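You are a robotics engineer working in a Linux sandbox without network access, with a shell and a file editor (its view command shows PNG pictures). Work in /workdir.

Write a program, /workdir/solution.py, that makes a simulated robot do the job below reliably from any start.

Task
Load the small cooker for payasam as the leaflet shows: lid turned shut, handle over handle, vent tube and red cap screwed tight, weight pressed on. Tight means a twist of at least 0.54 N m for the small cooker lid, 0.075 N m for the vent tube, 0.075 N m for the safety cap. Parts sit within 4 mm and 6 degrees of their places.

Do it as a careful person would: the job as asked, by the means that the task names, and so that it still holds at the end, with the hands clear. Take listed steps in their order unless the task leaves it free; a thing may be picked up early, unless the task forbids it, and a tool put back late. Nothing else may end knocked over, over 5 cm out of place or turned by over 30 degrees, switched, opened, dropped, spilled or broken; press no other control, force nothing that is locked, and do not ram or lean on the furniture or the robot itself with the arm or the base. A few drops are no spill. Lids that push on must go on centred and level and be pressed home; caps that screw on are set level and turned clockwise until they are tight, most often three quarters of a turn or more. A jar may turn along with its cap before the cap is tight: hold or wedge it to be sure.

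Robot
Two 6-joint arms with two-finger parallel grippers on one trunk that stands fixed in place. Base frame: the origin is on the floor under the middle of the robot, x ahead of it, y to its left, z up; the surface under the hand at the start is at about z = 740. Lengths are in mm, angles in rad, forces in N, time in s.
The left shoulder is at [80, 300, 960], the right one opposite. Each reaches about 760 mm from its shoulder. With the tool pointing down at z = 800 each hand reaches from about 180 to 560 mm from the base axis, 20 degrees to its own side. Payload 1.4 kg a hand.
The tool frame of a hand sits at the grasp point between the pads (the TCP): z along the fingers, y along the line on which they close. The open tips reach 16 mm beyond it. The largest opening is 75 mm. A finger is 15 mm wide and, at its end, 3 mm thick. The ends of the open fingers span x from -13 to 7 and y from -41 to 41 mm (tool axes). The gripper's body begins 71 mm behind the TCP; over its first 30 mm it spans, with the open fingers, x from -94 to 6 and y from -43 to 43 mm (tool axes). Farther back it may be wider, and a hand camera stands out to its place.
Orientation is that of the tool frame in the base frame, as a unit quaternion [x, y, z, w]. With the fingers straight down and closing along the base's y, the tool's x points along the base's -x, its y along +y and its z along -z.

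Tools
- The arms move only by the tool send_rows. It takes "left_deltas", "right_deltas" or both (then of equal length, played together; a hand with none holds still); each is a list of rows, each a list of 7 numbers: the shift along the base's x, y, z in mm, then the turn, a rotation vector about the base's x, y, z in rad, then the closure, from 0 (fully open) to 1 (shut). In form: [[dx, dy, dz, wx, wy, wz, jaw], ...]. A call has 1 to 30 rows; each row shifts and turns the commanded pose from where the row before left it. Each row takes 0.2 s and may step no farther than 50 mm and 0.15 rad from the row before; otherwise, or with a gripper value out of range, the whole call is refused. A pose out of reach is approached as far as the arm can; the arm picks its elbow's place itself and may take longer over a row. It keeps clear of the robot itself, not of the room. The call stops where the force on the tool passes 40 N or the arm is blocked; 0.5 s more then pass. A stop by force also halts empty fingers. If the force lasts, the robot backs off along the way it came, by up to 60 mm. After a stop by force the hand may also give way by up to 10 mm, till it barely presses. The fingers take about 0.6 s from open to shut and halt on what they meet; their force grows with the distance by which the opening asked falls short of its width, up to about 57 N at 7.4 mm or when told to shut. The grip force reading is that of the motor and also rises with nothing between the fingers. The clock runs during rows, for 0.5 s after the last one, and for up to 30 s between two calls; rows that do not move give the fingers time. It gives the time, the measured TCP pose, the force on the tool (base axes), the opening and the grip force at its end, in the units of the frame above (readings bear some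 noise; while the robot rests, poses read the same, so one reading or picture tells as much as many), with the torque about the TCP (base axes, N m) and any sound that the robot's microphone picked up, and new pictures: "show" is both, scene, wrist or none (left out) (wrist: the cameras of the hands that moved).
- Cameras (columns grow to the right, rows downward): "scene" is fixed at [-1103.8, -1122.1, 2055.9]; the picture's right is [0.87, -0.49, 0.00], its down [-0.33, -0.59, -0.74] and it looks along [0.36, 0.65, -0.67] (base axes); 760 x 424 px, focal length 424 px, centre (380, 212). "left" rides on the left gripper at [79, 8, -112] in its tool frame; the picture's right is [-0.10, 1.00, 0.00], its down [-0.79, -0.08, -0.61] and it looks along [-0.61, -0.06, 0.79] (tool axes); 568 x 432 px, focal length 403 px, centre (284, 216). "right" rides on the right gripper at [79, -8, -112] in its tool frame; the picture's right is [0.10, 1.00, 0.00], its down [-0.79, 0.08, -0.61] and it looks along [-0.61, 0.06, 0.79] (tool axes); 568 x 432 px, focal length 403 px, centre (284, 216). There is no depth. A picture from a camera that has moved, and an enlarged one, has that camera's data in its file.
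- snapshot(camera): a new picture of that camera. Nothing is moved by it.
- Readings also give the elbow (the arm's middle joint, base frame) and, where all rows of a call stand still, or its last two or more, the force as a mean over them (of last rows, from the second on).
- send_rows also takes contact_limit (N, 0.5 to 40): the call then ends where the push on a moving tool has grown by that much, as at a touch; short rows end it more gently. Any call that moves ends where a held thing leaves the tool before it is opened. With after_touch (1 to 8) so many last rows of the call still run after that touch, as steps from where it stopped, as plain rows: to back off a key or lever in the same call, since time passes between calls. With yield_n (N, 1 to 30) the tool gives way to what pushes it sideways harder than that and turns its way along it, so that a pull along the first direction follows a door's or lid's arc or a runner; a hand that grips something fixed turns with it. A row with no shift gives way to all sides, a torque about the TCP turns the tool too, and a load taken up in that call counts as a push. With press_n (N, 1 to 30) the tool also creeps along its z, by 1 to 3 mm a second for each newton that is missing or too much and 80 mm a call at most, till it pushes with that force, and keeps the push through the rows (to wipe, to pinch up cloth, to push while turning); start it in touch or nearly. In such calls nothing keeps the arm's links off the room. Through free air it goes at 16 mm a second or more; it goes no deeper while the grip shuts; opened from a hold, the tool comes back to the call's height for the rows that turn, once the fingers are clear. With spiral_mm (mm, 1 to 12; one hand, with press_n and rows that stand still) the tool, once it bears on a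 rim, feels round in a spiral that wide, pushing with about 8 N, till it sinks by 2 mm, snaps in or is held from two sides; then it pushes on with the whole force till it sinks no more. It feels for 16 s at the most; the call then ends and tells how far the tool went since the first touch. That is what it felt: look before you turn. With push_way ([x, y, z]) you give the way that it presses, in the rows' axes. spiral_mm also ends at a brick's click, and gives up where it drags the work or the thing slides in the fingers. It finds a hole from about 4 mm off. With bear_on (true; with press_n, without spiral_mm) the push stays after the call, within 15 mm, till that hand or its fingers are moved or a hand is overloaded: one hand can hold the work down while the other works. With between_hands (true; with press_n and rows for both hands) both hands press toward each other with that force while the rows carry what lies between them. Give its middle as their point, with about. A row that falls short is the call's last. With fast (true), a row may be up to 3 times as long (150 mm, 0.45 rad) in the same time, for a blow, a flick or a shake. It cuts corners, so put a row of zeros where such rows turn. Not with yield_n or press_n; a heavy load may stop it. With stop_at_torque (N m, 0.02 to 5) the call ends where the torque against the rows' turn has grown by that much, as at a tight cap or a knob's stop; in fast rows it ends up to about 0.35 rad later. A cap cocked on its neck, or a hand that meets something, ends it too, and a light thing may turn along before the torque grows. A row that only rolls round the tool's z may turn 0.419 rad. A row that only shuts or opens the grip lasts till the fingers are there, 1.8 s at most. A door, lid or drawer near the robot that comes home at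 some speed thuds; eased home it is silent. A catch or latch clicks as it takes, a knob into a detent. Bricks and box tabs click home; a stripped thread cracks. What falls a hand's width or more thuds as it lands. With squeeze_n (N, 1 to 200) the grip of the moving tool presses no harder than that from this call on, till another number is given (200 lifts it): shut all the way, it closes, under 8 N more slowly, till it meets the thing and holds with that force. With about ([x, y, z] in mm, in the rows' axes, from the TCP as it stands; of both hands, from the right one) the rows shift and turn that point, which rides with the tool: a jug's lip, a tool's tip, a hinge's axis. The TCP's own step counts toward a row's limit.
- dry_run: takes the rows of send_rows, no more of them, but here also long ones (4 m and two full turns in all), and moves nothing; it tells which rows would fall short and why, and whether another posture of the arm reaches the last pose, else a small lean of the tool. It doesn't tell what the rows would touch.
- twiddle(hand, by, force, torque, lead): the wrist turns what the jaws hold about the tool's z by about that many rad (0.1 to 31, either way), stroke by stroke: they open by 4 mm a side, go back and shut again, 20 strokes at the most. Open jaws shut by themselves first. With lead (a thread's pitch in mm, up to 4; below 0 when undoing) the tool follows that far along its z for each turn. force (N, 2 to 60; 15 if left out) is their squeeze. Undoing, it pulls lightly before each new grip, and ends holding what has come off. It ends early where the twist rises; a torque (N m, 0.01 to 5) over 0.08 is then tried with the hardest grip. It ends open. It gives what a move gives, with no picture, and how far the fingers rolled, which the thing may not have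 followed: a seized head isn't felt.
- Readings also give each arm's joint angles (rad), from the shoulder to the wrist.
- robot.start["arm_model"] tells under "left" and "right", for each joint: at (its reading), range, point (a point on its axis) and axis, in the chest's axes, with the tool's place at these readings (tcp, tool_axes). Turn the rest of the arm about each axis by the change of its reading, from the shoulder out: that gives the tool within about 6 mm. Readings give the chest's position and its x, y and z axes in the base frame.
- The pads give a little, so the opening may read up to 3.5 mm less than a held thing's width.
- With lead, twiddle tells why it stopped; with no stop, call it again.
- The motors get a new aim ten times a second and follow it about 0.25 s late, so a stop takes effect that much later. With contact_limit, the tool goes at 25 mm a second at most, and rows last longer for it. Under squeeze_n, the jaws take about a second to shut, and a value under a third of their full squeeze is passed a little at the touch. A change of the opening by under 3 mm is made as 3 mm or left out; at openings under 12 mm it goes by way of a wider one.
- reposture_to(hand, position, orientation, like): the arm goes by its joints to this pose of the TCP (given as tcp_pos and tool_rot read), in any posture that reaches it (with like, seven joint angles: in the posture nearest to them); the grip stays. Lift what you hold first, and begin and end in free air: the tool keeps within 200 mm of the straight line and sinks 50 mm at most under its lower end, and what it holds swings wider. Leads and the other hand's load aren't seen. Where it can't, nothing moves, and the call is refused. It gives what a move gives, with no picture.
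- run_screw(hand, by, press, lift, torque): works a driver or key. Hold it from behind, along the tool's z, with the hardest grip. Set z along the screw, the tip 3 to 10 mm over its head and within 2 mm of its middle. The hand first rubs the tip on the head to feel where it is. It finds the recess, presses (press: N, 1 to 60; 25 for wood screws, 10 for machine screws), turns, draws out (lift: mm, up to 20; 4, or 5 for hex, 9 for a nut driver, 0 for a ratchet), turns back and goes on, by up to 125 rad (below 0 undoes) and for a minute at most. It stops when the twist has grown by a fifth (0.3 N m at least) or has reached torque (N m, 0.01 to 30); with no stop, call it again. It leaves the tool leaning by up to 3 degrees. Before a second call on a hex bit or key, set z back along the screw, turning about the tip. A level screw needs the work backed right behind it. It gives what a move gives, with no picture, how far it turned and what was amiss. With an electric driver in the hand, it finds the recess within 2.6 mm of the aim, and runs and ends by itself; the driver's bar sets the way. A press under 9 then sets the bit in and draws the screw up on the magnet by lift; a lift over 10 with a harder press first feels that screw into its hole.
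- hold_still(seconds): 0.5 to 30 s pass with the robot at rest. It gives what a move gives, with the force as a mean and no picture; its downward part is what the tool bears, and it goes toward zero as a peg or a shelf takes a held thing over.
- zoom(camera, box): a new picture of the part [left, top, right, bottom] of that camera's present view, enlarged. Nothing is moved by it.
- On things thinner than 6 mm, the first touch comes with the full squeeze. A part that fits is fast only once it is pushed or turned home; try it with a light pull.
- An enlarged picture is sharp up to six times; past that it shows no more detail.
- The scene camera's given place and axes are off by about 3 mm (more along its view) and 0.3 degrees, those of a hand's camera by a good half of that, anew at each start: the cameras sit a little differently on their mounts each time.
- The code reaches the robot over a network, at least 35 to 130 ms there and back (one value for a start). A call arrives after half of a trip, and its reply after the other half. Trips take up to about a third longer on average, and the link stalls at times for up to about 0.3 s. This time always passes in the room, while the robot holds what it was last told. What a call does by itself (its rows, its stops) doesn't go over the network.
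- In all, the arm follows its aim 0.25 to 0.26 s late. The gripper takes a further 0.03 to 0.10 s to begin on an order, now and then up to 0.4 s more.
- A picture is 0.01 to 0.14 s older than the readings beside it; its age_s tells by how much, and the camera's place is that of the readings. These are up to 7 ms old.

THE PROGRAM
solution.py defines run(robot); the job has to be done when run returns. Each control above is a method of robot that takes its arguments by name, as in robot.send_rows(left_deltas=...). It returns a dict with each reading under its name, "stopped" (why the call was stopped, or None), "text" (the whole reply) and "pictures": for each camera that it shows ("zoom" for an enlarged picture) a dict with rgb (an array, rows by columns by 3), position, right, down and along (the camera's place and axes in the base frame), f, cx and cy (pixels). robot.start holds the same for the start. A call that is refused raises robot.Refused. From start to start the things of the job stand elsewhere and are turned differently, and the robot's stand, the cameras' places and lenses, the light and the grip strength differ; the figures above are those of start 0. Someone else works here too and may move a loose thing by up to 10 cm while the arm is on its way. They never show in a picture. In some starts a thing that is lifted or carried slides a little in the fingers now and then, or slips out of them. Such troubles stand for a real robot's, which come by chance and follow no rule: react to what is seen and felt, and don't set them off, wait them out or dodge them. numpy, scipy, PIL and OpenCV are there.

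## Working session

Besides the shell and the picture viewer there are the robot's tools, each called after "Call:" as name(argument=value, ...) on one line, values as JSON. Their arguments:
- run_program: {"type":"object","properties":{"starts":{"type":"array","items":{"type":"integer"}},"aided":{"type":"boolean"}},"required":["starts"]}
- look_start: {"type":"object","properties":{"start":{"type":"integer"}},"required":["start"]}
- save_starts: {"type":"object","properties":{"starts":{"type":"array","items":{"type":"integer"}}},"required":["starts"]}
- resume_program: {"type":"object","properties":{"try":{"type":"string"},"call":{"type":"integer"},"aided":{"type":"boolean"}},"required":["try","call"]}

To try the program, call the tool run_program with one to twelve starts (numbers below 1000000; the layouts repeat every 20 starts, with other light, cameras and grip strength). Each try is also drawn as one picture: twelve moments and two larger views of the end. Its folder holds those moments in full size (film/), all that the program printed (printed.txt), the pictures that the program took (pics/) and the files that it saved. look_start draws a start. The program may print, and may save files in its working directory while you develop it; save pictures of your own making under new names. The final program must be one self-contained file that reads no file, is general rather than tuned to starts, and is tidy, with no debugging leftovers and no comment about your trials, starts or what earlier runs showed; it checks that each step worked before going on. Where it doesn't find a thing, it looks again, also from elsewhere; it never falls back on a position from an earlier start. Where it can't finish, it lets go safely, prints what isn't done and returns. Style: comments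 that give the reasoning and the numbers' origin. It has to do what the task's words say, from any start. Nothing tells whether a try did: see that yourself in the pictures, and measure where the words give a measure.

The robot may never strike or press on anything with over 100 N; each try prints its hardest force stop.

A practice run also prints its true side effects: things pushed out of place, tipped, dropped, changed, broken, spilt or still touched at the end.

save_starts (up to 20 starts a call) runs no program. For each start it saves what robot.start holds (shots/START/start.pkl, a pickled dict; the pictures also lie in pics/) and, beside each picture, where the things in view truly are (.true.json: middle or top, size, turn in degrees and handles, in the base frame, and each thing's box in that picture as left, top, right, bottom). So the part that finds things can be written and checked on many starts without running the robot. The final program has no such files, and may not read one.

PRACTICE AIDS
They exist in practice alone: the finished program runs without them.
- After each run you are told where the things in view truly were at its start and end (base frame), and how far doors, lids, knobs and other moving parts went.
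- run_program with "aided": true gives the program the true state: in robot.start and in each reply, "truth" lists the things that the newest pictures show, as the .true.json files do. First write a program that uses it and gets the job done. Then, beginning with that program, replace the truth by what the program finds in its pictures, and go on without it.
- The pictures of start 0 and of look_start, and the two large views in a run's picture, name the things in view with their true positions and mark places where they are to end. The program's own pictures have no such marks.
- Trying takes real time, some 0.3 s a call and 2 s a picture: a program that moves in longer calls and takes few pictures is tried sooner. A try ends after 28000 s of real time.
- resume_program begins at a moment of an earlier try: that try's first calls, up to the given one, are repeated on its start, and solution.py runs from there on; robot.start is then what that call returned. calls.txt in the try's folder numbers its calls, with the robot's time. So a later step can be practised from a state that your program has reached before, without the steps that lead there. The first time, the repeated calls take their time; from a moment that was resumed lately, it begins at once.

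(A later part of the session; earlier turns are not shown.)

```bash
cd /workdir && for f in d1 e7 e8 e9 e10 e11 e12 e13 e14 e15; do echo "### $f"; cat exp/$f.py; done; cat tools/replay.py tools/dev.py tools/offl.py tools/pics.py tools/dims.py
```

```text
### d1
def viewpoints(hand, target, reach, things):
    az,tilt=grid_of(bearing(target-SHOULDER[hand.side])+np.arange(-105,106,15)*DEG,np.arange(-45,31,15)*DEG)
    R=Rz(az)@Ry(tilt)@DOWN
    sight=hand.mount[:3,:3]@unit([0,-0.23,1])
    T=pose(R,target-R@(hand.mount[:3,3]+reach*sight))
    m=merit(hand,T[:,None],things,15,30,opening=75)-0.8*angle_between(R@sight,-UP)-0.1*np.abs(hand.joints_for(T)[:,5])
    return T[m.argmax()],m.max()
def run(robot):
    R=Logged(robot); rig=Rig(R); W=mkthings()
    FIXTURES[1]=Thing("robot", [Box((-100, 165), (-478, 478), (700, 873)), Box((-100, 80), (-100, 100), (700, 1600))], at())
    import io,contextlib
    with contextlib.redirect_stdout(io.StringIO()): views,trays=survey(rig,R)
    for n,kw,r in R.log: from_truth(W,r.get('truth') or [])
    marks=[]
    for n,reach,z in (('small cooker lid',270,18),('cooker grid',220,18),('pan cover',220,10),('small cooker',250,122),('dal pan',220,36),('jaggery pan',220,36),('rubber gasket',260,10),('vent tube',190,0),('safety cap',190,8),('whistle weight',190,0)):
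        t=W[n]
        if t.T is None: R.say('unseen',n); continue
        c=t.place+UP*z if z else apply(t.T,[0,0,16])
        h=rig.left if c[1]>-20 or n in('cooker grid','pan cover') else rig.right
        obst=[t for t in W.values() if t.T is not None]
        T,m=viewpoints(h,c,reach,obst)
        if m<-9: R.say('no view',n); continue
        try: legs=route(h,T,obst)
        except Trouble: R.say('no route',n); continue
        s=h.follow([p for leg in legs for p in leg])
        if s: R.say('stopped',n,s)
        h.look(); marks.append((n,h.side,len(R.log)-1)); from_truth(W,R.log[-1][2].get('truth') or [])
        if reach==190: h.zoom(c,30)
        if n=='pan cover' or (n=='small cooker' and h is rig.left): jmove(h,pose(DOWN,[270,370,1010]))
    R.save(dict(marks=marks,cal=[[h.offsets,h.shift,h.mount] for h in rig.hands],trays=trays))
### e7
def ringmove(E,h,name,r,top,depth,foot,z0,rho,taus=(15,20,25),opening=24):
    W=E.W; t=W[name]; pot=W['small cooker']
    Gs=[pinch(r,top,depth,tau*DEG,flip) for flip in(1,-1) for tau in taus]
    def places(G):
        flip=np.sign(G[1,3]); return pose(p=pot.place+UP*z0)@SPIN@turned(at(),[flip*rho*DEG,0,0],np.array([0,-flip*foot,0]))
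    up=max(30,134-z0)
    G,P,Q=plan2(E,h,name,Gs,t.T@SPIN,places,opening,up,[pot,W['cooker leaflet']])
    pickup(E,h,name,P,opening); putdown(E,h,name,Q,G,up,z0)
def run(robot):
    E=Exp(robot,CAL0); h=E.rig.right; W=E.W; pot=W['small cooker']
    ringmove(E,h,'cooker grid',58.5,18,5,50,6,13)
    ringmove(E,h,'dal pan',53.3,36,10.5,50,15,7)
    ringmove(E,h,'jaggery pan',53.3,36,10.5,50,47,3)
    n='pan cover'; Gs=[pose(Ry(-t*DEG)@DOWN,[0,0,20])@at(0,0,-9) for t in(10,20,30)]
    G,P,Q=plan2(E,h,n,Gs,W[n].T@SPIN,pose(p=pot.place+UP*78)@SPIN,40,60,[pot,W['cooker leaflet']])
    pickup(E,h,n,P,40); putdown(E,h,n,Q,G,60,78)
    ringmove(E,h,'rubber gasket',77.5,10.5,5,70,117,0,taus=(0,10,20),opening=34)
    E.park(h); E.R.save()
### e8
def ringmove(E,h,name,r,top,depth,foot,z0,rho,taus=(15,20,25),opening=24):
    W=E.W; t=W[name]; pot=W['small cooker']
    Gs=[pinch(r,top,depth,tau*DEG,flip) for flip in(1,-1) for tau in taus]
    def places(G):
        flip=np.sign(G[1,3]); return pose(p=pot.place+UP*z0)@SPIN@turned(at(),[flip*rho*DEG,0,0],np.array([0,-flip*foot,0]))
    up=max(30,134-z0)
    G,P,Q=plan2(E,h,name,Gs,t.T@SPIN,places,opening,up,[pot,W['cooker leaflet']])
    pickup(E,h,name,P,opening); putdown(E,h,name,Q,G,up,z0)
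def run(robot):
    E=Exp(robot,CAL0); h=E.rig.right; W=E.W; pot=W['small cooker']; R=E.R
    for n in('dal pan','jaggery pan','cooker grid'): W[n].T=None
    h.open_to(34); h.move(raised(h.tool,70)); E.see('rubber gasket',cam='right')
    ringmove(E,h,'rubber gasket',77.5,10.5,3.5,70,117,0,taus=(0,10,20),opening=34)
    n='small cooker lid'; R.say('LID at call',len(R.log))
    Gs=[pose(Rz(f)@Ry(-t*DEG)@DOWN,[112,0,8])@at(0,0,-11) for t in(0,10,20,30) for f in(0,np.pi)]
    G,P,Q=plan2(E,h,n,Gs,W[n].T[None],pose(Rz(pot.yaw+30*DEG),pot.place+UP*116)[None],44,40,[pot,W['cooker leaflet']])
    pickup(E,h,n,P,44); h.look()
    E.go(h,raised(Q,40),(n,),apply(inv(G),W[n].corners),True); h.look(); E.see(n,'small cooker'); R.save()
### e9
def run(robot):
    E=Exp(robot,CAL0); h=E.rig.right; W=E.W; pot=W['small cooker']; R=E.R; n='small cooker lid'; lid=W[n]; h.jaw=1.
    def st(tag):
        E.see(); t=R.truth[n]; R.say(tag,'lid',lid.place-pot.place,'yaw',t['yaw'],'tilt',t['tilt'],t['foot_top_z'],'pot',pot.place[:2],R.truth['small cooker']['yaw'],'F',h.force,'M',h.read('ft_torque'),'tool',h.tool[:3,3])
    for dz in (-15,-8,0):
        E.see(); T=turned(h.tool,UP*wrap(pot.yaw+30*DEG-lid.yaw),lid.place); T=shifted(T,(pot.place-lid.place)*[1,1,0]+UP*dz); h.settle(T,.5,4); st('align')
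    for k in range(16):
        T=raised(T,-2.5); s=h.follow([T]); st(f'down {s}')
        if h.force[2]>4: break
    R.say('CALL',len(R.log))
    T=h.tool; c=lid.place.copy()
    for k in range(1,12):
        h.move(turned(T,-UP*4*DEG*k,c)); st(f'turn {4*k}')
    R.save()
### e10
def run(robot):
    E=Exp(robot,CAL0); h=E.rig.right; W=E.W; pot=W['small cooker']; R=E.R; n='small cooker lid'; lid=W[n]; h.jaw=1.
    def st(tag):
        E.see(); t=R.truth[n]; R.say(tag,'lid',lid.place-pot.place,'yaw',t['yaw'],'tilt',t['tilt'],t['foot_top_z'],'pot',pot.place[:2],R.truth['small cooker']['yaw'],'F',h.force,'M',h.read('ft_torque'),'tool',h.tool[:3,3])
    T=h.tool; h.open_to(44); st('open'); h.move(raised(T,50)); st('clear'); 
    L=E.rig.left; E.go(L,pose(Rz(-60*DEG)@Ry(-35*DEG)@DOWN,[300,60,900])); L.look(); L.zoom(pot.place+UP*115,110); R.say('CALL',len(R.log))
    h.move(raised(T,1)); h.grip(); st('grip')
    T=h.tool; c=lid.place.copy()
    for k in range(1,11):
        h.move(turned(T,-UP*4*DEG*k,c)); st(f'turn {4*k}')
    L.look(); L.zoom(pot.place+UP*115,110)
    R.save()
### e11
def run(robot):
    E=Exp(robot,CAL0); h=E.rig.right; W=E.W; pot=W['small cooker']; R=E.R; n='small cooker lid'; lid=W[n]; h.jaw=1.
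    def st(tag):
        E.see(); t=R.truth[n]; R.say(tag,'lid',lid.place-pot.place,'yaw',t['yaw'],'tilt',t['tilt'],t['foot_top_z'],'pot',pot.place[:2],R.truth['small cooker']['yaw'],'F',h.force,'M',h.read('ft_torque'),'tool',h.tool[:3,3])
    h.jaw=0.
    for lean,w0 in ((0,66),(12,48),(24,48),(34,48)):
        E.see(); mid=pot.yaw+wrap(lid.yaw-pot.yaw)/2
        T=pose(Rz(mid),pot.place)@pose(Rx(lean*DEG)@Rz(np.pi)@Ry(-10*DEG)@DOWN,[125,0,107])@at(0,0,6)
        h.open_to(w0+9)
        if lean==0: h.move(T@at(0,0,-60)); h.settle(T@at(0,0,-60),1,2)
        h.move(T,8); h.settle(T,1,2); st(f'lean {lean}')
        for w in range(w0,20,-3):
            h.open_to(w); E.see(); t=R.truth; R.say('ask',w,'width',h.width,'g',h.read('gripper_force'),'rel',(t[n]['yaw']-t['small cooker']['yaw']+180)%360-180,t[n]['tilt'],t[n]['foot_top_z'],h.force)
            if h.read('gripper_force')>14: break
        R.say('CALL',len(R.log))
    h.open_to(70); st('open'); h.move(T@at(0,0,-60)); st('clear')
    R.save()
### e12
def run(robot):
    E=Exp(robot,CAL0); h=E.rig.right; W=E.W; pot=W['small cooker']; R=E.R; lid=W['small cooker lid']
    for n in('dal pan','jaggery pan','cooker grid','pan cover','rubber gasket'): W[n].T=None
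    h.open_to(60); h.move(raised(h.tool,60)); E.see('small cooker lid','small cooker'); E.park(E.rig.left)
    E.go(h,pose(DOWN,[400,-380,930])); E.see('vent tube','safety cap',cam='right')
    stand(E,h,'vent tube',9,np.array([420,-380,744.]),20)
    R.say('CALL',len(R.log))
    stand(E,h,'whistle weight',14,np.array([380,-560,744.]),25)
    R.say('CALL',len(R.log)); R.save()
### e13
def rolls(h,c):
    "yaws (about base z) at which vertical tool at c is OK"
    a=bearing(c-SHOULDER[h.side])+np.arange(-130,131,5)*DEG
    return a[h.margin(pose(Rz(a)@DOWN,c))>0.08]
def screw(E,h,n,stud,dia,forces,zc=13,err=(0,0,0)):
    R=E.R;W=E.W;t=W[n]
    a=rolls(h,t.place+UP*19); a=a[len(a)//2]
    P=pose(Rz(a)@DOWN,t.place+UP*(16.4+3))
    pickup(E,h,n,P,dia+14,15); h.look()
    c=stud+UP*(19.4); a=rolls(h,c); R.say('rolls',a[0]/DEG,a[-1]/DEG); hi=a[-1]-0.2
    Q=pose(Rz(hi)@DOWN,c)
    E.go(h,raised(Q,30),(n,),None,True); h.move(raised(Q,8),8); h.settle(raised(Q,8),.5,4); h.look(); E.see(n,cam=h.side)
    d=(stud-t.place)*[1,1,0]; R.say('corr',d); Q=shifted(Q,d+err); h.settle(raised(Q,8),.5,4); E.see(n,cam=h.side)
    s=h.move(raised(Q,-12),2,contact_limit=4); R.say('down',bool(s),gap(Q,h.tool)[0],h.force); E.see(n,cam=h.side); h.look(); R.say('CALL',len(R.log))
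    Q=raised(Q,gap(Q,h.tool)[0][2]-.5)
    for f in forces:
        h.grip(f)
        for k in range(3):
            h.follow([turned(Q,[0,0,-x*DEG],Q[:3,3]) for x in range(k*50+10,k*50+51,10)]); 
            R.say(' turn',f,k,gap(Q,h.tool)[0],h.force,h.read('ft_torque'),h.width); E.see(n,cam=h.side)
        h.open_to(dia+10); h.follow([turned(Q,[0,0,-x*DEG],Q[:3,3]) for x in range(140,-1,-10)]); h.settle(Q,.6,2); E.see(n,'small cooker lid',cam=h.side); h.look()
    h.move(raised(Q,50),10); R.say('CALL',len(R.log))
def run(robot):
    E=Exp(robot,CAL0); h=E.rig.right; W=E.W; pot=W['small cooker']; R=E.R; lid=W['small cooker lid']
    for n in('dal pan','jaggery pan','cooker grid','pan cover','rubber gasket'): W[n].T=None
    h.open_to(60); E.see('small cooker lid','small cooker')
    E.go(h,pose(DOWN,[400,-380,900])); E.see('vent tube','safety cap',cam='right')
    screw(E,h,'vent tube',apply(lid.T,[0,0,50]),20,[8,8,8,8,8,15,30,57])
    R.save()
### e14
def rolls(h,c):
    "yaws (about base z) at which vertical tool at c is OK"
    a=bearing(c-SHOULDER[h.side])+np.arange(-130,131,5)*DEG
    return a[h.margin(pose(Rz(a)@DOWN,c))>0.08]
def screw(E,h,n,stud,dia,forces,zc=13,err=(0,0,0)):
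    R=E.R;W=E.W;t=W[n]
    a=rolls(h,t.place+UP*19); a=a[len(a)//2]
    P=pose(Rz(a)@DOWN,t.place+UP*(16.4+3))
    pickup(E,h,n,P,dia+14,15); h.look()
    c=stud+UP*(19.4); a=rolls(h,c); R.say('rolls',a[0]/DEG,a[-1]/DEG); hi=a[-1]-0.2
    Q=pose(Rz(hi)@DOWN,c)
    E.go(h,raised(Q,30),(n,),None,True); h.move(raised(Q,8),8); h.settle(raised(Q,8),.5,4); h.look(); E.see(n,cam=h.side)
    d=(stud-t.place)*[1,1,0]; R.say('corr',d); Q=shifted(Q,d+err); h.settle(raised(Q,8),.5,4); E.see(n,cam=h.side)
    s=h.move(raised(Q,-12),2,contact_limit=4); R.say('down',bool(s),gap(Q,h.tool)[0],h.force); E.see(n,cam=h.side); h.look(); R.say('CALL',len(R.log))
    Q=raised(Q,gap(Q,h.tool)[0][2]-.5)
    for f in forces:
        h.grip(f)
        for k in range(3):
            h.follow([turned(Q,[0,0,-x*DEG],Q[:3,3]) for x in range(k*50+10,k*50+51,10)]); 
            R.snapshot(camera=h.side); R.say(' turn',f,k,h.force,h.read('ft_torque')[2],R.truth[n]['yaw'],R.truth[n]['foot_top_z'],R.truth['small cooker lid']['yaw'])
        h.open_to(dia+10); h.follow([turned(Q,[0,0,-x*DEG],Q[:3,3]) for x in range(140,-1,-10)]); h.settle(Q,.6,2); h.look()
    h.move(raised(Q,50),10); R.say('CALL',len(R.log))

def run(robot):
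    E=Exp(robot,CAL0); h=E.rig.right; W=E.W; pot=W['small cooker']; R=E.R; lid=W['small cooker lid']
    for n in('dal pan','jaggery pan','cooker grid','pan cover','rubber gasket'): W[n].T=None
    FIXTURES[1]=Thing("robot", [Box((-100, 170), (-480, 480), (700, 875)), Box((-100, 80), (-100, 100), (700, 1600))], at())
    h.open_to(60); E.see('small cooker lid','small cooker')
    t=W['whistle weight']; best=standplan(E,h,'whistle weight',14,np.array([380,-560,744.]),25); R.say(best[0],best[4:]); m,G,P,Q,w=best[:5]; n=t.name
    pickup(E,h,n,P,w+14,25); h.look()
    E.go(h,raised(Q,30),(n,),apply(inv(G),t.corners)); h.look(); E.see(n,cam=h.side)
    h.move(raised(Q,8),8); h.settle(raised(Q,8),1,2); s=h.move(raised(Q,-4),2,contact_limit=3); R.say('down',bool(s),gap(Q,h.tool)[0],h.force); E.see(n,cam=h.side)
    h.open_to(w+12); h.move(raised(h.tool,50),10); E.see(n,cam=h.side);R.say('CALL',len(R.log))
    screw(E,h,'safety cap',apply(lid.T,[-55,0,50]),20,[8,8,8,8,8,8,8,8,8,12,15,20,30])
    R.save()
### e15
def rolls(h,c):
    a=bearing(c-SHOULDER[h.side])+np.arange(-130,131,5)*DEG
    return a[h.margin(pose(Rz(a)@DOWN,c))>0.08]
def run(robot):
    E=Exp(robot,CAL0); h=E.rig.right; W=E.W; pot=W['small cooker']; R=E.R; lid=W['small cooker lid']
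    for n in('dal pan','jaggery pan','cooker grid','pan cover','rubber gasket'): W[n].T=None
    n='safety cap'; t=W[n]; E.see('small cooker lid',n); stud=apply(lid.T,[-55,0,50]); dia=20
    a=rolls(h,t.place+UP*19); a=a[len(a)//2]
    P=pose(Rz(a)@DOWN,t.place+UP*(16.4+1))
    pickup(E,h,n,P,dia+14,25); h.look()
    c=stud+UP*(19.4); a=rolls(h,c); hi=a[-1]-0.2
    Q=pose(Rz(hi)@DOWN,c)
    E.go(h,raised(Q,30),(n,),None,True); h.move(raised(Q,8),8); h.settle(raised(Q,8),.5,4); h.look(); h.zoom(stud,25); E.see(n,cam=h.side)
    Q=shifted(Q,(stud-t.place)*[1,1,0]); R.say('stud',stud-[*pot.place[:2],0]); R.say('CALL',len(R.log))
    for err in ([3,0,0],[0,-2,0],[0,0,0],[-1.5,1.5,0],[0,4,0],[1,0,0]):
        S=shifted(Q,err); h.move(raised(S,6),4); h.settle(raised(S,5),.5,4); E.see(n,cam=h.side)
        s=h.move(raised(S,-12),2,contact_limit=3); R.say('down',bool(s),gap(Q,h.tool)[0],h.force); E.see(n,cam=h.side)
        t0=E.rig.reply['time']; s=h.send(h.rest(2),press_n=8,spiral_mm=5); R.say('spiral',E.rig.reply['time']-t0,s,gap(Q,h.tool)[0],h.force,h.width,[l for l in E.rig.reply['text'].split('\n') if 'spiral' in l or 'touch' in l or 'heard' in l]); E.see(n,cam=h.side)
        h.look()
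        h.move(raised(h.tool,10),3); R.say('up',h.force,h.width); E.see(n,'small cooker lid',cam=h.side)
    R.save()
import sys; sys.path.insert(0,'/workdir/tools')
from dev import *
class Rec:
    "a logged run; views are rebuilt with the logged calibration"
    def __init__(s,run):
        s.start,s.log,s.extra=pickle.load(open(f'/workdir/runs/{run}/log.pkl','rb')); s.rig=Rig(FakeRobot(s.start))
        for h,c in zip(s.rig.hands,s.extra['cal']): h.offsets,h.shift,h.mount=c
    def view(s,i):
        n,kw,r=s.log[i]; h=getattr(s.rig,kw['camera'])
        j=i
        while 'left_tcp_pos' not in s.log[j][2]: j-=1
        s.rig.reply=s.log[j][2]
        j=i
        while s.log[j][0]!='snapshot' or s.log[j][1]['camera']!=h.side: j-=1
        h.whole=s.log[j][2]['pictures'][h.side]
        return View(h,r['pictures']['zoom' if n=='zoom' else h.side])
    def survey(s): return [s.view(i) for i in [i for i,l in enumerate(s.log) if l[0]=='snapshot'][:16]]
    def truth(s,i):
        d={}
        for n,kw,r in s.log[:i+1]:
            for t in r.get('truth') or []:
                nm=t['name']
                if nm=='green tray': nm='trayL' if t['centre'][1]>-100 else 'trayR'
                d[nm]=t
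        return d
def tpose(t):
    c=np.array(t['centre'],float); y=t['yaw']*DEG
    if t['tilt']>45: return pose(Rz(y)@Ry(np.pi/2),c)@at(0,0,-t['size'][2]/2)
    return pose(Rz(y),c-{'small cooker':42,'small cooker lid':48}.get(t['name'],0)*heading(y)-UP*t['size'][2]/2)
import glob, pickle, sys, time
import numpy as np
np.set_printoptions(suppress=True,precision=2,linewidth=200)
for f in sorted(glob.glob('/workdir/src/*.py')): exec(compile(open(f).read(),f,'exec'),globals())
class FakeRobot:
    def __init__(s,st): s.start=st
def sheet(ims,cols,name,scale=1.0,flip=True):
    h,w=ims[0].shape[:2]; rows=(len(ims)+cols-1)//cols
    W=np.zeros((h*rows,w*cols,3),np.uint8)
    for i,im in enumerate(ims):
        im=np.clip(im,0,255).astype(np.uint8)
        im=cv2.resize(im,(w,h)) if im.shape[:2]!=(h,w) else im
        W[(i//cols)*h:(i//cols+1)*h,(i%cols)*w:(i%cols+1)*w]=im[::-1,::-1] if flip else im
    if scale!=1: W=cv2.resize(W,None,fx=scale,fy=scale,interpolation=cv2.INTER_AREA)
    cv2.imwrite('/workdir/pics/'+name+'.png',W[...,::-1])
def dots(im,uv,col=(255,0,255),r=1):
    for u,v in np.reshape(uv,(-1,2)):
        if np.isfinite(u+v) and abs(u)<5000 and abs(v)<5000: cv2.circle(im,(int(round(u*16)),int(round(v*16))),int(r*16),col,-1,cv2.LINE_AA,4)
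def u8(v,gain=1): return np.clip(v.rgb*gain,0,255).astype(np.uint8)
def draw(v,shape,T,im=None,col=(255,0,255),r=.8):
    im=u8(v) if im is None else im
    dots(im,v.project(seen_edges(shape,v,T,None)[0]),col,r); return im
import sys; sys.path.insert(0,'/workdir/tools')
from dev import *
for f in('logger','truths','common'): exec(open(f'/workdir/exp/{f}.py').read(),globals())
class Off(Exp):
    def __init__(s,n):
        st=pickle.load(open(f'/workdir/shots/{n}/start.pkl','rb')); s.rig=Rig(FakeRobot(st)); s.W=mkthings(); from_truth(s.W,LAYOUTS[n])
import sys; sys.path.insert(0,'tools')
from dev import *
st,log,ex=pickle.load(open(f'runs/{sys.argv[1]}/log.pkl','rb'))
P=[(i+1,p) for i,(n,kw,r) in enumerate(log) for k,p in (r.get('pictures') or {}).items() if k!='scene']
sel=[int(a) for a in sys.argv[4:]]
if sel: P=[p for p in P if p[0] in sel]
print([p[0] for p in P]); ims=[]
for i,p in P[:24]:
    im=np.ascontiguousarray(cv2.resize(p['rgb'],(568,432))[::-1,::-1]); cv2.putText(im,str(i),(5,30),0,1,(255,255,0),2); ims.append(im)
sheet(ims,int(sys.argv[2]),'a',float(sys.argv[3]),flip=False)
import sys; sys.path.insert(0,'/workdir/tools')
from replay import *
TN={'cooker':'small cooker','grid':'cooker grid','dal pan':'dal pan','jaggery pan':'jaggery pan','pan cover':'pan cover','gasket':'rubber gasket','lid':'small cooker lid','vent tube':'vent tube','red cap':'safety cap','weight':'whistle weight'}
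PARTS={p.name:p for p in make_parts()}
RECS=[Rec(f'026_start{n}') for n in range(20,30)]
def mark(r,name): return next((i for m,s,i in r.extra['marks'] if m==TN[name]),None)
def tune(make,x,cases,grain,steps,hidden=None,free=((1,1,3),(2,2,2))):
    "cases: [view,T]; coordinate descent on the dims"
    x=dict(x)
    def score(x,keep=False):
        sh=make(**x); tot=0
        for c in cases:
            f=fit(sh,[c[0]],c[1],*free,grain=grain,rounds=0,hidden=hidden)
            P,Tn=seen_edges(sh,c[0],f.T,hidden); px=max(1,.4*grain*c[0].pixels_per_mm(P.mean(0)))
            e,n,ok=c[0].nearest_edges(P,Tn,2*px); m=((e-c[0].project(P))*n).sum(1)/px
            tot+=(ok*np.exp(-(m/.5)**2)).mean()
            if keep: c[1]=f.T
        return tot/len(cases)
    for st in steps:
        for k in x:
            best=score(x,True); v0=x[k]
            for d in st:
                s=score({**x,k:v0+d})
                if s>best+1e-4: best=s; x[k]=round(v0+d,2)
        print(round(best,3),x,flush=True)
    return x
```

View /workdir/start0/pics/000_scene.png

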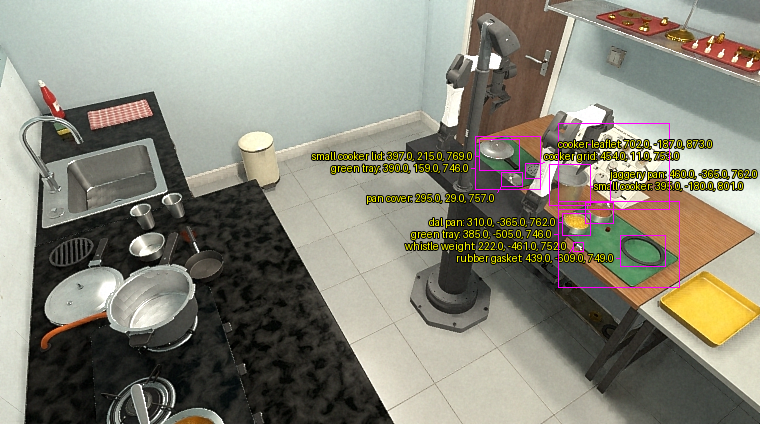

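```bash
cd /workdir && ls runs | tr '\n' ' '; for r in 016 017 018; do echo "== $r"; grep '^#' runs/${r}_start0/log.txt | sed 's/  */ /g' | cut -c1-150 | head -60; done 2>/dev/null | head -130
```

```text
002_start1 003_start0 004_start0 005_start0 005_start9 006_start0 007_start0 008_start0 009_start0 010_start0 011_start0 012_start0 013_start0 014_start0 015_start0 016_start0 017_start0 018_start0 019_start0 020_start0 021_start0 022_start0 023_start0 024_start0 025_start0 026_start20 026_start21 026_start22 026_start23 026_start24 026_start25 026_start26 026_start27 026_start28 026_start29 == 016
# align lid [ -0.01 0. 145. ] yaw -151.0 tilt 2 [880.0, 940.0] pot [ 435.99 -181.73] 179.0 F [ 0.8 1.2 -3.2] M [-0.12 0.22 0.02] tool [ 337.39 -241.5 
# align lid [ -0.01 0. 136. ] yaw -151.0 tilt 2 [871.0, 931.0] pot [ 435.99 -181.73] 179.0 F [-1.3 0. -3.3] M [-0.16 0.24 -0.02] tool [ 337.01 -241.89
# align lid [ -0.01 0. 136. ] yaw -151.0 tilt 2 [871.0, 931.0] pot [ 435.99 -181.73] 179.0 F [-1.3 0. -3.3] M [-0.16 0.24 -0.02] tool [ 337.01 -241.89
# down None lid [ 0.99 0. 135. ] yaw -151.0 tilt 2 [870.0, 930.0] pot [ 435.99 -181.73] 179.0 F [-1.9 0.6 -3.3] M [-0.15 0.23 0. ] tool [ 338.03 -241.
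# down None lid [ -0.01 -1. 132. ] yaw -151.0 tilt 2 [867.0, 926.0] pot [ 435.99 -181.73] 179.0 F [ 0.2 -0.5 -2.2] M [-0.13 0.31 -0.01] tool [ 336.91 
# down None lid [ -0.01 -1. 129. ] yaw -151.0 tilt 2 [865.0, 924.0] pot [ 435.99 -181.73] 179.0 F [ 0.2 0. -1.6] M [-0.12 0.26 0.02] tool [ 337.63 -24
# down None lid [ -1.01 -2. 125. ] yaw -151.0 tilt 2 [859.0, 921.0] pot [ 435.99 -181.73] 179.0 F [ 1.3 0.7 -2.6] M [-0.18 0.28 -0.02] tool [ 336.21 -
# down None lid [ -0.01 -2. 124. ] yaw -151.0 tilt 2 [858.0, 920.0] pot [ 435.99 -181.73] 179.0 F [-0.6 -0.8 -2.4] M [-0.12 0.24 0.01] tool [ 336.61 -
# down None lid [ -0.01 -2. 121. ] yaw -151.0 tilt 1 [857.0, 915.0] pot [ 435.99 -181.73] 179.0 F [-2.8 -0.5 -3.2] M [-0.12 0.27 0.05] tool [ 336.53 -
# down None lid [ 0.99 -1. 120. ] yaw -151.0 tilt 2 [855.0, 914.0] pot [ 435.99 -181.73] 179.0 F [-0.3 0.7 -2.1] M [-0.11 0.26 -0.03] tool [ 337.53 -2
# down None lid [ 0.99 -1. 116. ] yaw -151.0 tilt 2 [852.0, 911.0] pot [ 435.99 -181.73] 179.0 F [-0.2 -0.5 -2.2] M [-0.09 0.21 -0.02] tool [ 337.24 -
# down None lid [ -0.01 -2. 114. ] yaw -151.0 tilt 2 [849.0, 908.0] pot [ 435.99 -181.73] 179.0 F [-0.1 -0.3 -2.3] M [-0.18 0.22 0.01] tool [ 336.75 -
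# down None lid [ -0.01 -1. 113. ] yaw -151.0 tilt 2 [847.0, 909.0] pot [ 435.99 -181.73] 179.0 F [-3.1 -2. 5. ] M [0.31 0.13 0.09] tool [ 337.02 -241
# CALL 35
# turn 4 lid [ 1.15 -2.23 114. ] yaw -154.0 tilt 3 [846.0, 912.0] pot [ 435.99 -180.73] 179.0 F [-1.5 -4.8 7.1] M [0.42 0.11 0.23] tool [ 335.17 -235.
# turn 8 lid [ 1.04 -1.41 113. ] yaw -159.0 tilt 3 [846.0, 911.0] pot [ 435.77 -180.39] 174.0 F [-0.5 -2.3 2.9] M [0.14 0.16 0.15] tool [ 331.04 -225.
# turn 12 lid [ 1.13 -1.58 113. ] yaw -163.0 tilt 3 [846.0, 911.0] pot [ 435.77 -180.39] 174.0 F [ 0.7 -0.5 -1.2] M [-0.09 0.23 0.04] tool [ 327.62 -2
# turn 16 lid [ -0. -1.81 113. ] yaw -167.0 tilt 3 [846.0, 911.0] pot [ 435.77 -180.39] 174.0 F [-0.5 -0.2 -2.7] M [-0.03 0.22 0. ] tool [ 325.51 -211
# turn 20 lid [ -0.36 -2.1 113. ] yaw -171.0 tilt 3 [846.0, 911.0] pot [ 435.77 -180.39] 174.0 F [-1.6 -1.3 -1.9] M [0.06 0.16 0.02] tool [ 322.62 -20
# turn 24 lid [ 0.05 -1.43 113. ] yaw -175.0 tilt 3 [847.0, 910.0] pot [ 435.77 -180.39] 174.0 F [-1.5 -1.5 -0.1] M [0. 0.09 0.11] tool [ 322.46 -195.
# turn 28 lid [ 0.22 -1.77 113. ] yaw -179.0 tilt 3 [846.0, 910.0] pot [ 435.77 -180.39] 174.0 F [-2.3 -1.2 0.1] M [-0.01 0.09 0.14] tool [ 322.5 -187
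# turn 32 lid [ -0.8 -1.28 113. ] yaw 178.0 tilt 3 [846.0, 911.0] pot [ 435.77 -180.39] 174.0 F [-0.5 -1.3 -1.8] M [0.01 0.17 0.17] tool [ 321.44 -179
# turn 36 lid [ -1.13 -1.46 113. ] yaw 173.0 tilt 2 [847.0, 909.0] pot [ 435.77 -180.39] 174.0 F [-2.3 -0.7 -1. ] M [0.05 0.13 0.18] tool [ 321.41 -17
# turn 40 lid [ -0.5 -0.94 113. ] yaw 170.0 tilt 3 [846.0, 910.0] pot [ 435.77 -180.39] 174.0 F [-2.7 -1. 2.6] M [0.03 0.09 0.2 ] tool [ 323.18 -163.9
# turn 44 lid [ -0.41 -1.03 113. ] yaw 165.0 tilt 2 [847.0, 909.0] pot [ 435.77 -180.39] 174.0 F [-2.7 -0.1 1.4] M [0.07 0.04 0.21] tool [ 324.68 -155
== 017
# open lid [ 0.58 0.73 112. ] yaw -150.0 tilt 0 [852.0, 902.0] pot [ 435.99 -180.73] 179.0 F [-0.2 -0.5 -0.6] M [ 0. -0.01 -0.01] tool [ 343.81 -239.7
# clear lid [ 0.58 0.73 112. ] yaw -150.0 tilt 0 [852.0, 902.0] pot [ 435.99 -180.73] 179.0 F [ 0.2 0.6 -1.3] M [ 0.03 -0.03 0.05] tool [ 339.05 -240.
# CALL 8
# grip lid [ 0.99 0. 112. ] yaw -151.0 tilt 0 [852.0, 902.0] pot [ 435.99 -180.73] 179.0 F [-0.4 -0.2 0.9] M [ 0.05 -0.03 -0.02] tool [ 336.3 -240.41 
# turn 4 lid [ 1.15 -0.23 112. ] yaw -154.0 tilt 0 [852.0, 902.0] pot [ 435.99 -180.73] 179.0 F [ 2. -0.1 2.7] M [-0.08 0.09 0.09] tool [ 332.96 -234.
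# turn 8 lid [ 0.82 -0.07 112. ] yaw -159.0 tilt 0 [852.0, 902.0] pot [ 435.99 -180.73] 179.0 F [ 2. -0.3 2. ] M [0.13 0.23 0.02] tool [ 328.92 -224.8
# turn 12 lid [ 0.66 0.57 112. ] yaw -162.0 tilt 0 [852.0, 902.0] pot [ 435.99 -180.73] 179.0 F [ 1.7 -1.7 0.4] M [0.07 0.24 0.15] tool [ 326.2 -218.5
# turn 16 lid [ 0.78 -0.47 112. ] yaw -167.0 tilt 0 [852.0, 902.0] pot [ 435.99 -180.73] 179.0 F [-3. -2.2 3.5] M [ 0.25 -0.19 0.17] tool [ 324.09 -20
# turn 20 lid [ 0.3 -0.2 112. ] yaw -170.0 tilt 0 [852.0, 902.0] pot [ 434.97 -180.47] 178.0 F [-0.4 -2. 0.3] M [ 0.18 -0.01 0.23] tool [ 321.49 -202.
# turn 24 lid [ 0.76 0.48 112. ] yaw -174.0 tilt 0 [852.0, 902.0] pot [ 434.97 -180.47] 178.0 F [-2.7 -2.1 4.2] M [ 0.29 -0.23 0.28] tool [ 320.53 -19
# turn 28 lid [ 1.22 -0.77 112. ] yaw -179.0 tilt 0 [852.0, 902.0] pot [ 433.77 -181.39] 174.0 F [ 0.1 -1.2 5.4] M [0.21 0.16 0.34] tool [ 319.07 -186
# turn 32 lid [ 1.25 -0.39 112. ] yaw 177.0 tilt 0 [852.0, 902.0] pot [ 433.69 -182.12] 173.0 F [-1.1 -2. 4. ] M [0.32 0.16 0.25] tool [ 318.63 -178.4
# turn 36 lid [ 1.38 0.28 112. ] yaw 174.0 tilt 0 [852.0, 902.0] pot [ 433.36 -181.29] 170.0 F [-3. -4. 3.3] M [ 0.3 -0.27 0.22] tool [ 319.08 -170.68
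# turn 40 lid [ 0.76 -0.87 112. ] yaw 169.0 tilt 0 [852.0, 902.0] pot [ 433.36 -181.29] 170.0 F [-5. -4.5 9.1] M [ 0.45 -0.03 0.22] tool [ 320.26 -162
== 018
# turned lid [ 1.33 0.53 112. ] yaw -170.0 tilt 0 [852.0, 902.0] pot [ 433.94 -182.2 ] 177.0 F [-0.5 -4.4 2. ] M [0.34 0.2 0.07] tool [ 323.51 -203.59
# clear lid [ 1.33 0.53 112. ] yaw -170.0 tilt 0 [852.0, 902.0] pot [ 433.94 -182.2 ] 177.0 F [ 1.1 0.7 -1.6] M [ 0.02 -0.02 -0.01] tool [ 325.48 -203
# CALL 8
# z [ 0.16 0.27 -0.95] 0.7408201652776389
# around lid [ 1.33 0.53 112. ] yaw -170.0 tilt 0 [852.0, 902.0] pot [ 433.94 -182.2 ] 177.0 F [1. 0. 0.3] M [0.01 0.04 0.02] tool [ 309.85 -188.43 84
# ask 66 width 65.9 g 0.1 rel 13.0 0 [852.0, 902.0] [ 1.1 0. -0.5]
# ask 63 width 63.0 g 0.1 rel 13.0 0 [852.0, 902.0] [1.8 0.6 0.1]
# ask 60 width 59.8 g 0.1 rel 13.0 0 [852.0, 902.0] [ 1.1 0.6 -1. ]
# ask 57 width 56.9 g 0.4 rel 13.0 0 [852.0, 902.0] [-0.6 -0.5 0.7]
# ask 54 width 54.0 g 0.3 rel 13.0 0 [852.0, 902.0] [-1.3 -0.9 0.9]
# ask 51 width 51.4 g 3.0 rel 13.0 0 [852.0, 902.0] [-0.5 -0.1 -1. ]
# ask 48 width 47.7 g 0.2 rel 11.0 0 [852.0, 902.0] [0.9 0. 0.4]
# ask 45 width 44.9 g 1.8 rel 10.0 0 [852.0, 902.0] [0.2 0.1 3.7]
# ask 42 width 42.2 g 1.9 rel 8.0 0 [852.0, 902.0] [ 0.6 -0.4 2.8]
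# ask 39 width 39.5 g 1.7 rel 7.0 0 [852.0, 902.0] [1.6 1. 0.5]
# ask 36 width 36.8 g 1.7 rel 6.0 0 [852.0, 902.0] [-0.5 -0.9 1.3]
# ask 33 width 33.2 g 2.4 rel 4.0 0 [852.0, 902.0] [-2. -0.5 2.1]
# ask 30 width 33.0 g 21.0 rel 4.0 0 [852.0, 902.0] [-0.2 -0.2 2.9]
# open lid [ 0.82 0.18 112. ] yaw -175.0 tilt 0 [852.0, 902.0] pot [ 436. -181.] 180.0 F [-0.1 -0.5 0.7] M [ 0.03 0.04 -0.04] tool [ 309.74 -187.35 84
# clear lid [ 0.82 0.18 112. ] yaw -175.0 tilt 0 [852.0, 902.0] pot [ 436. -181.] 180.0 F [-0.4 0.1 -0.7] M [ 0. -0.05 -0.04] tool [ 301.75 -205.81 89
```

```bash
cd /workdir && python3 tools/lay.py
```

```text
 0 pot(437,-180)y180 L610 R396| gr L489 R502 co L359 R404 lid L344 R659 y-96| dal258 jag405 gas489 vt503 cap390 wt228
 1 pot(537,-180)y-180 L677 R492| gr L598 R608 co L481 R489 lid L463 R725 y-94| dal380 jag527 gas549 vt600 cap393 wt414
 2 pot(487,-130)y-180 L606 R460| gr L546 R605 co L398 R475 lid L416 R713 y144| dal300 jag437 gas483 vt557 cap349 wt337
 3 pot(487,-80)y-180 L572 R480| gr L508 R633 co L359 R533 lid L415 R784 y-93| dal300 jag450 gas425 vt503 cap433 wt339
 4 pot(525,-162)y180 L655 R485| gr L558 R592 co L427 R466 lid L403 R703 y-88| dal356 jag504 gas523 vt672 cap327 wt397
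 5 pot(433,-120)y0 L562 R414| gr L510 R576 co L373 R467 lid L426 R716 y145| dal306 jag442 gas449 vt569 cap322 wt426
 6 pot(462,-179)y178 L626 R420| gr L548 R554 co L424 R428 lid L380 R666 y-89| dal307 jag455 gas483 vt528 cap357 wt264
 7 pot(539,-120)y-174 L637 R512| gr L562 R635 co L413 R524 lid L456 R772 y-95| dal350 jag500 gas548 vt557 cap476 wt394
 8 pot(547,-132)y179 L651 R515| gr L576 R653 co L440 R523 lid L433 R754 y-85| dal382 jag517 gas496 vt624 cap391 wt252
 9 pot(471,-181)y-178 L632 R428| gr L544 R557 co L409 R443 lid L401 R690 y-94| dal307 jag455 gas483 vt603 cap? wt378
10 pot(446,-184)y180 L619 R403| gr L553 R567 co L422 R445 lid L401 R688 y-91| dal307 jag455 gas483 vt547 cap381 wt338
11 pot(528,-133)y180 L638 R497| gr L573 R645 co L439 R512 lid L423 R741 y-85| dal356 jag496 gas492 vt633 cap438 wt363
12 pot(394,26)y-176 L432 R467| gr L383 R657 co L229 R573 lid L337 R829 y-87| dal270 jag406 gas323 vt408 cap298 wt181
13 pot(453,-83)y177 L549 R449| gr L445 R571 co L302 R485 lid L347 R741 y-95| dal252 jag402 gas398 vt455 cap258 wt?
14 pot(581,12)y-180 L595 R607| gr L570 R756 co L415 R640 lid L494 R883 y-88| dal422 jag566 gas486 vt? cap360 wt359
15 pot(503,-81)y-179 L584 R494| gr L522 R623 co L381 R509 lid L401 R755 y-90| dal301 jag450 gas479 vt540 cap346 wt305
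16 pot(437,-131)y-178 L572 R413| gr L515 R577 co L346 R431 lid L283 R640 y0| dal261 jag410 gas440 vt423 cap164 wt339
17 pot(457,-124)y175 L580 R434| gr L489 R576 co L350 R472 lid L365 R723 y-92| dal309 jag437 gas446 vt525 cap430 wt295
18 pot(467,-166)y-174 L618 R428| gr L520 R540 co L381 R423 lid L382 R654 y157| dal307 jag455 gas483 vt? cap338 wt297
19 pot(490,-32)y-180 L543 R507| gr L467 R634 co L316 R540 lid L386 R794 y-92| dal310 jag456 gas401 vt554 cap389 wt262
```

```bash
cd /workdir && for r in 012 013 014; do echo "== $r"; grep '^#' runs/${r}_start0/log.txt | sed 's/  */ /g' | cut -c1-110 | grep -v 'at pick' | head -64; done 2>/dev/null | tail -118; grep -h 'grip [0-9]' runs/01[0-5]_start0/log.txt | cut -c1-30 | tr '\n' ' '
```

```text
== 012
# cooker grid plan 2.489719320103281 1 20 [460.11 69.18 773.12] [ 387.83 -180. 796.78] clear [4.47]
# grip 1.9 [-2.6 -2.5 15. ] [-0.16 -2.16 3.23]
# TRUTH cooker grid rel [ 27. 189. 744.] yaw 93.0 tilt 0 [744.0, 763.0] {}
# TRUTH cooker grid rel [ 27. 194. 778.] yaw 94.0 tilt 6 [771.0, 803.0] {}
# lifted 1.7 [-2.7 -2.5 -1.6]
== 013
# cooker grid plan 2.489719320103281 1 20 [460.11 69.18 773.12] [ 387.83 -180. 796.78] clear [4.47]
# grip 1.9 [-2.6 -2.5 15. ] [-0.16 -2.16 3.23]
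# TRUTH cooker grid rel [ 27. 189. 744.] yaw 93.0 tilt 0 [744.0, 763.0] {}
# TRUTH cooker grid rel [ 27. 195. 778.] yaw 94.0 tilt 6 [771.0, 802.0] {}
# lifted 1.7 [-2. -1. -1.]
# TRUTH cooker grid rel [ 0. 10. 866.] yaw -169.0 tilt 18 [845.0, 905.0] {}
# above [-2.8 0.4 0.6]
# TRUTH cooker grid rel [ 2. 11. 760.] yaw -169.0 tilt 18 [739.0, 799.0] {}
# down None [-0.7 0.88 2.63] [-0.1 -0.9 5.7]
# TRUTH cooker grid rel [ 2. 10. 755.] yaw -170.0 tilt 13 [739.0, 789.0] {}
# open 9.4 [ 2.1 -2.1 2.5]
# TRUTH cooker grid rel [ 3.03 9.53 744. ] yaw -170.0 tilt 0 [744.0, 762.0] {}
# TRUTH small cooker rel [ 0. 0. 740.] yaw -178.0 tilt 0 [740.0, 862.0] {}
# TRUTH cooker grid rel [ 3.03 9.53 744. ] yaw -170.0 tilt 0 [744.0, 762.0] {}
# dal pan plan 2.503537860908333 1 20 [ 360.09 -346.77 786.62] [ 481.59 -169.31 809.89] clear [4.62]
# grip 3.1 [ 1.1 -0.2 2.7] [-0.4 0.04 -0.04]
# TRUTH dal pan rel [-124.97 -187.47 744. ] yaw 90.0 tilt 0 [744.0, 780.0] {}
# TRUTH dal pan rel [-124.97 -187.47 788. ] yaw 90.0 tilt 0 [788.0, 824.0] {}
# lifted 3.1 [ 1.2 -0.2 -2.5]
# TRUTH dal pan rel [ -1.97 -1.47 872. ] yaw 80.0 tilt 7 [864.0, 916.0] {}
# above [ 1.1 0.5 -2.5]
# TRUTH dal pan rel [ -1.97 -1.47 770. ] yaw 81.0 tilt 7 [761.0, 814.0] {}
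# down None [-1.67 0.47 2.89] [0.8 1. 2. ]
# TRUTH dal pan rel [ -3.97 -3.47 764. ] yaw 81.0 tilt 5 [758.0, 807.0] {}
# open 10.3 [-0.8 -1. 0.6]
# TRUTH dal pan rel [ -0.97 -1.47 759. ] yaw 81.0 tilt 4 [755.0, 800.0] {}
# TRUTH small cooker rel [ 0. 0. 740.] yaw -178.0 tilt 0 [740.0, 862.0] {}
# TRUTH dal pan rel [ -0.97 -1.47 759. ] yaw 81.0 tilt 4 [755.0, 800.0] {}
# jaggery pan plan 2.6748286592451676 -1 20 [ 513.3 -365. 786.62] [ 482.83 -194.95 834.97] clear [6.48]
# grip 2.5 [-0.9 0.5 0. ] [-0.15 0.12 -0.62]
# TRUTH jaggery pan rel [ 24.03 -180.47 744. ] yaw 82.0 tilt 0 [744.0, 781.0] {}
# TRUTH jaggery pan rel [ 24.03 -181.47 790. ] yaw 82.0 tilt 0 [790.0, 826.0] {}
# lifted 2.5 [-2.1 0.1 -1.7]
# TRUTH jaggery pan rel [ 0.03 6.53 874. ] yaw 62.0 tilt 3 [871.0, 914.0] {}
# above [-0.3 0. -1.9]
# TRUTH jaggery pan rel [ 0.03 6.53 802. ] yaw 62.0 tilt 3 [798.0, 841.0] {}
# down None [-0.97 1.38 1.4 ] [ 1.7 -0.3 2.2]
# TRUTH jaggery pan rel [ -0.97 6.53 793. ] yaw 62.0 tilt 1 [791.0, 831.0] {}
# open 9.0 [ 0.1 -0.1 0.4]
# TRUTH jaggery pan rel [ 0.03 5.53 792. ] yaw 62.0 tilt 3 [788.0, 832.0] {}
# TRUTH small cooker rel [ 0. 0. 740.] yaw -178.0 tilt 0 [740.0, 862.0] {}
# TRUTH jaggery pan rel [ 0.03 5.53 792. ] yaw 62.0 tilt 3 [788.0, 832.0] {}
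== 014
# cooker grid plan 2.4280184418427773 [470.7 67.07 773.98] [ 413.03 -137.29 799.62] [ 0.26 0.39 -0.88]
# grip 1.9 [-3.8 -2.7 5.9] [ 0.43 -2.5 3.84]
# TRUTH cooker grid rel [ 18. 191. 744.] yaw 83.0 tilt 0 [744.0, 762.0] {}
# TRUTH cooker grid rel [ 19. 195. 775.] yaw 86.0 tilt 9 [766.0, 802.0] {}
# lifted 1.5 [-2.7 -2.5 0. ]
# TRUTH cooker grid rel [ -1. 2. 760.] yaw 132.0 tilt 19 [739.0, 799.0] {}
# correct [ 3.05 -5.54 -0. ]
# TRUTH cooker grid rel [ 1. -4. 761.] yaw 132.0 tilt 20 [739.0, 800.0] {}
# down None [0.91 0.38 1.64] [0. 0.3 2.8]
# TRUTH cooker grid rel [ 4. -5. 756.] yaw 131.0 tilt 14 [740.0, 790.0] {}
# open 9.0 [-1.6 -0.6 0.9]
# TRUTH small cooker rel [ 0. 0. 740.] yaw 180.0 tilt 0 [740.0, 862.0] {}
# TRUTH cooker grid rel [ 3. -4. 744.] yaw 130.0 tilt 0 [744.0, 762.0] {}
# dal pan plan 2.3191305661691044 [ 360.8 -348.73 786.62] [ 390.02 -186.16 809.89] [-0.17 0.32 -0.93]
# grip 3.4 [ 0.2 -0.6 0.1] [-0.5 0.41 -1.51]
# TRUTH dal pan rel [-127. -187. 744.] yaw 92.0 tilt 0 [744.0, 780.0] {}
# TRUTH dal pan rel [-126. -186. 790.] yaw 93.0 tilt 0 [790.0, 827.0] {}
# lifted 3.4 [ 2.4 0. -2.8]
# TRUTH dal pan rel [ 1. 8. 774.] yaw -98.0 tilt 6 [767.0, 817.0] {}
# correct [ 1.77 -7.51 -0. ]
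# TRUTH dal pan rel [ 1. 1. 773.] yaw -97.0 tilt 6 [766.0, 817.0] {}
# down None [-0.88 -0.13 2.48] [-1. 0. -1.1]
# TRUTH dal pan rel [ 1. 1. 765.] yaw -97.0 tilt 6 [758.0, 808.0] {}
# open 10.3 [0.3 0.6 0.5]
# TRUTH small cooker rel [ 0. 0. 740.] yaw 179.0 tilt 0 [740.0, 862.0] {}
# TRUTH dal pan rel [ 2.01 0.73 757. ] yaw -98.0 tilt 1 [756.0, 793.0] {}
# jaggery pan plan 2.534601141379886 [ 414.14 -392.17 786.48] [ 475.4 -214.01 834.82] [ 0.31 0.29 -0.91]
# grip 2.5 [-1.8 -0.5 0.7] [-0.83 0.81 1.02]
# TRUTH jaggery pan rel [ 23.01 -184.27 744. ] yaw 90.0 tilt 0 [744.0, 780.0] {}
# TRUTH jaggery pan rel [ 23.01 -184.27 786. ] yaw 91.0 tilt 2 [784.0, 824.0] {}
# lifted 2.5 [-0.2 -0.3 -3.2]
# TRUTH jaggery pan rel [ 3.01 4.73 796. ] yaw -160.0 tilt 6 [789.0, 840.0] {}
# correct [-3.86 -4.02 -0. ]
# TRUTH jaggery pan rel [ -2.99 0.73 797. ] yaw -159.0 tilt 6 [790.0, 840.0] {}
# down None [1.15 0.84 3.37] [ 0.5 -2.3 2.2]
# TRUTH jaggery pan rel [ -0.99 1.73 791. ] yaw -159.0 tilt 3 [787.0, 831.0] {}
# open 9.2 [-1.1 -0.2 0.7]
# TRUTH small cooker rel [ 0. 0. 740.] yaw 179.0 tilt 0 [740.0, 862.0] {}
# TRUTH jaggery pan rel [ 0.01 0.73 788. ] yaw -159.0 tilt 1 [787.0, 824.0] {}
# pan cover plan 3.0 [294.84 27.45 772.86] [ 434.43 -181.73 846.86] [ 0.17 0. -0.98]
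# grip 18.7 [-1.6 -0.1 9.6] [-2.39 0.2 2.3 ]
# TRUTH pan cover rel [-142.99 210.73 744. ] yaw 84.0 tilt 0 [744.0, 770.0] {}
# TRUTH pan cover rel [-138.99 209.73 785. ] yaw 84.0 tilt 1 [784.0, 811.0] {}
# lifted 18.3 [ 0.3 -0.1 -1.6]
# TRUTH pan cover rel [ -2.99 2.73 831. ] yaw 0.0 tilt 2 [829.0, 859.0] {}
# correct [ 2.99 -2.73 -0. ]
# TRUTH pan cover rel [ 0.01 0.73 831. ] yaw 0.0 tilt 2 [829.0, 859.0] {}
# down None [-1.44 -0.97 0.17] [-0.9 -0.3 0.7]
# TRUTH pan cover rel [ -0.99 -1.27 819. ] yaw 0.0 tilt 2 [817.0, 847.0] {}
# open 25.2 [-1.7 -1.1 -0.2]
# TRUTH small cooker rel [ 0. 0. 740.] yaw 179.0 tilt 0 [740.0, 862.0] {}
# TRUTH pan cover rel [ -0.99 -0.27 817. ] yaw 0.0 tilt 1 [816.0, 844.0] {}
# rubber gasket plan 1.883076923076923 [ 477.75 -541.88 765.4 ] [ 409.49 -108.91 878.9 ] [ 0. 0. -1.]
# grip 0.0 [-2.7 1.3 0.9] [-0.62 -0.2 0.68]
# grip 1.9 [-2.6 -2.5 15. ] [- # grip 1.9 [-2.6 -2.5 15. ] [- # grip 3.1 [ 1.1 -0.2  2.7] [- # grip 2.5 [-0.9  0.5  0. ] [- # grip 1.9 [-3.8 -2.7  5.9] [  # grip 3.4 [ 0.2 -0.6  0.1] [- # grip 2.5 [-1.8 -0.5  0.7] [- # grip 18.7 [-1.6 -0.1  9.6] [ # grip 0.0 [-2.7  1.3  0.9] [- # grip 12.6 [0.4 0.3 3.1] [-0. # grip 30.2 [-4.5 -4.   8.5] [ 
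```

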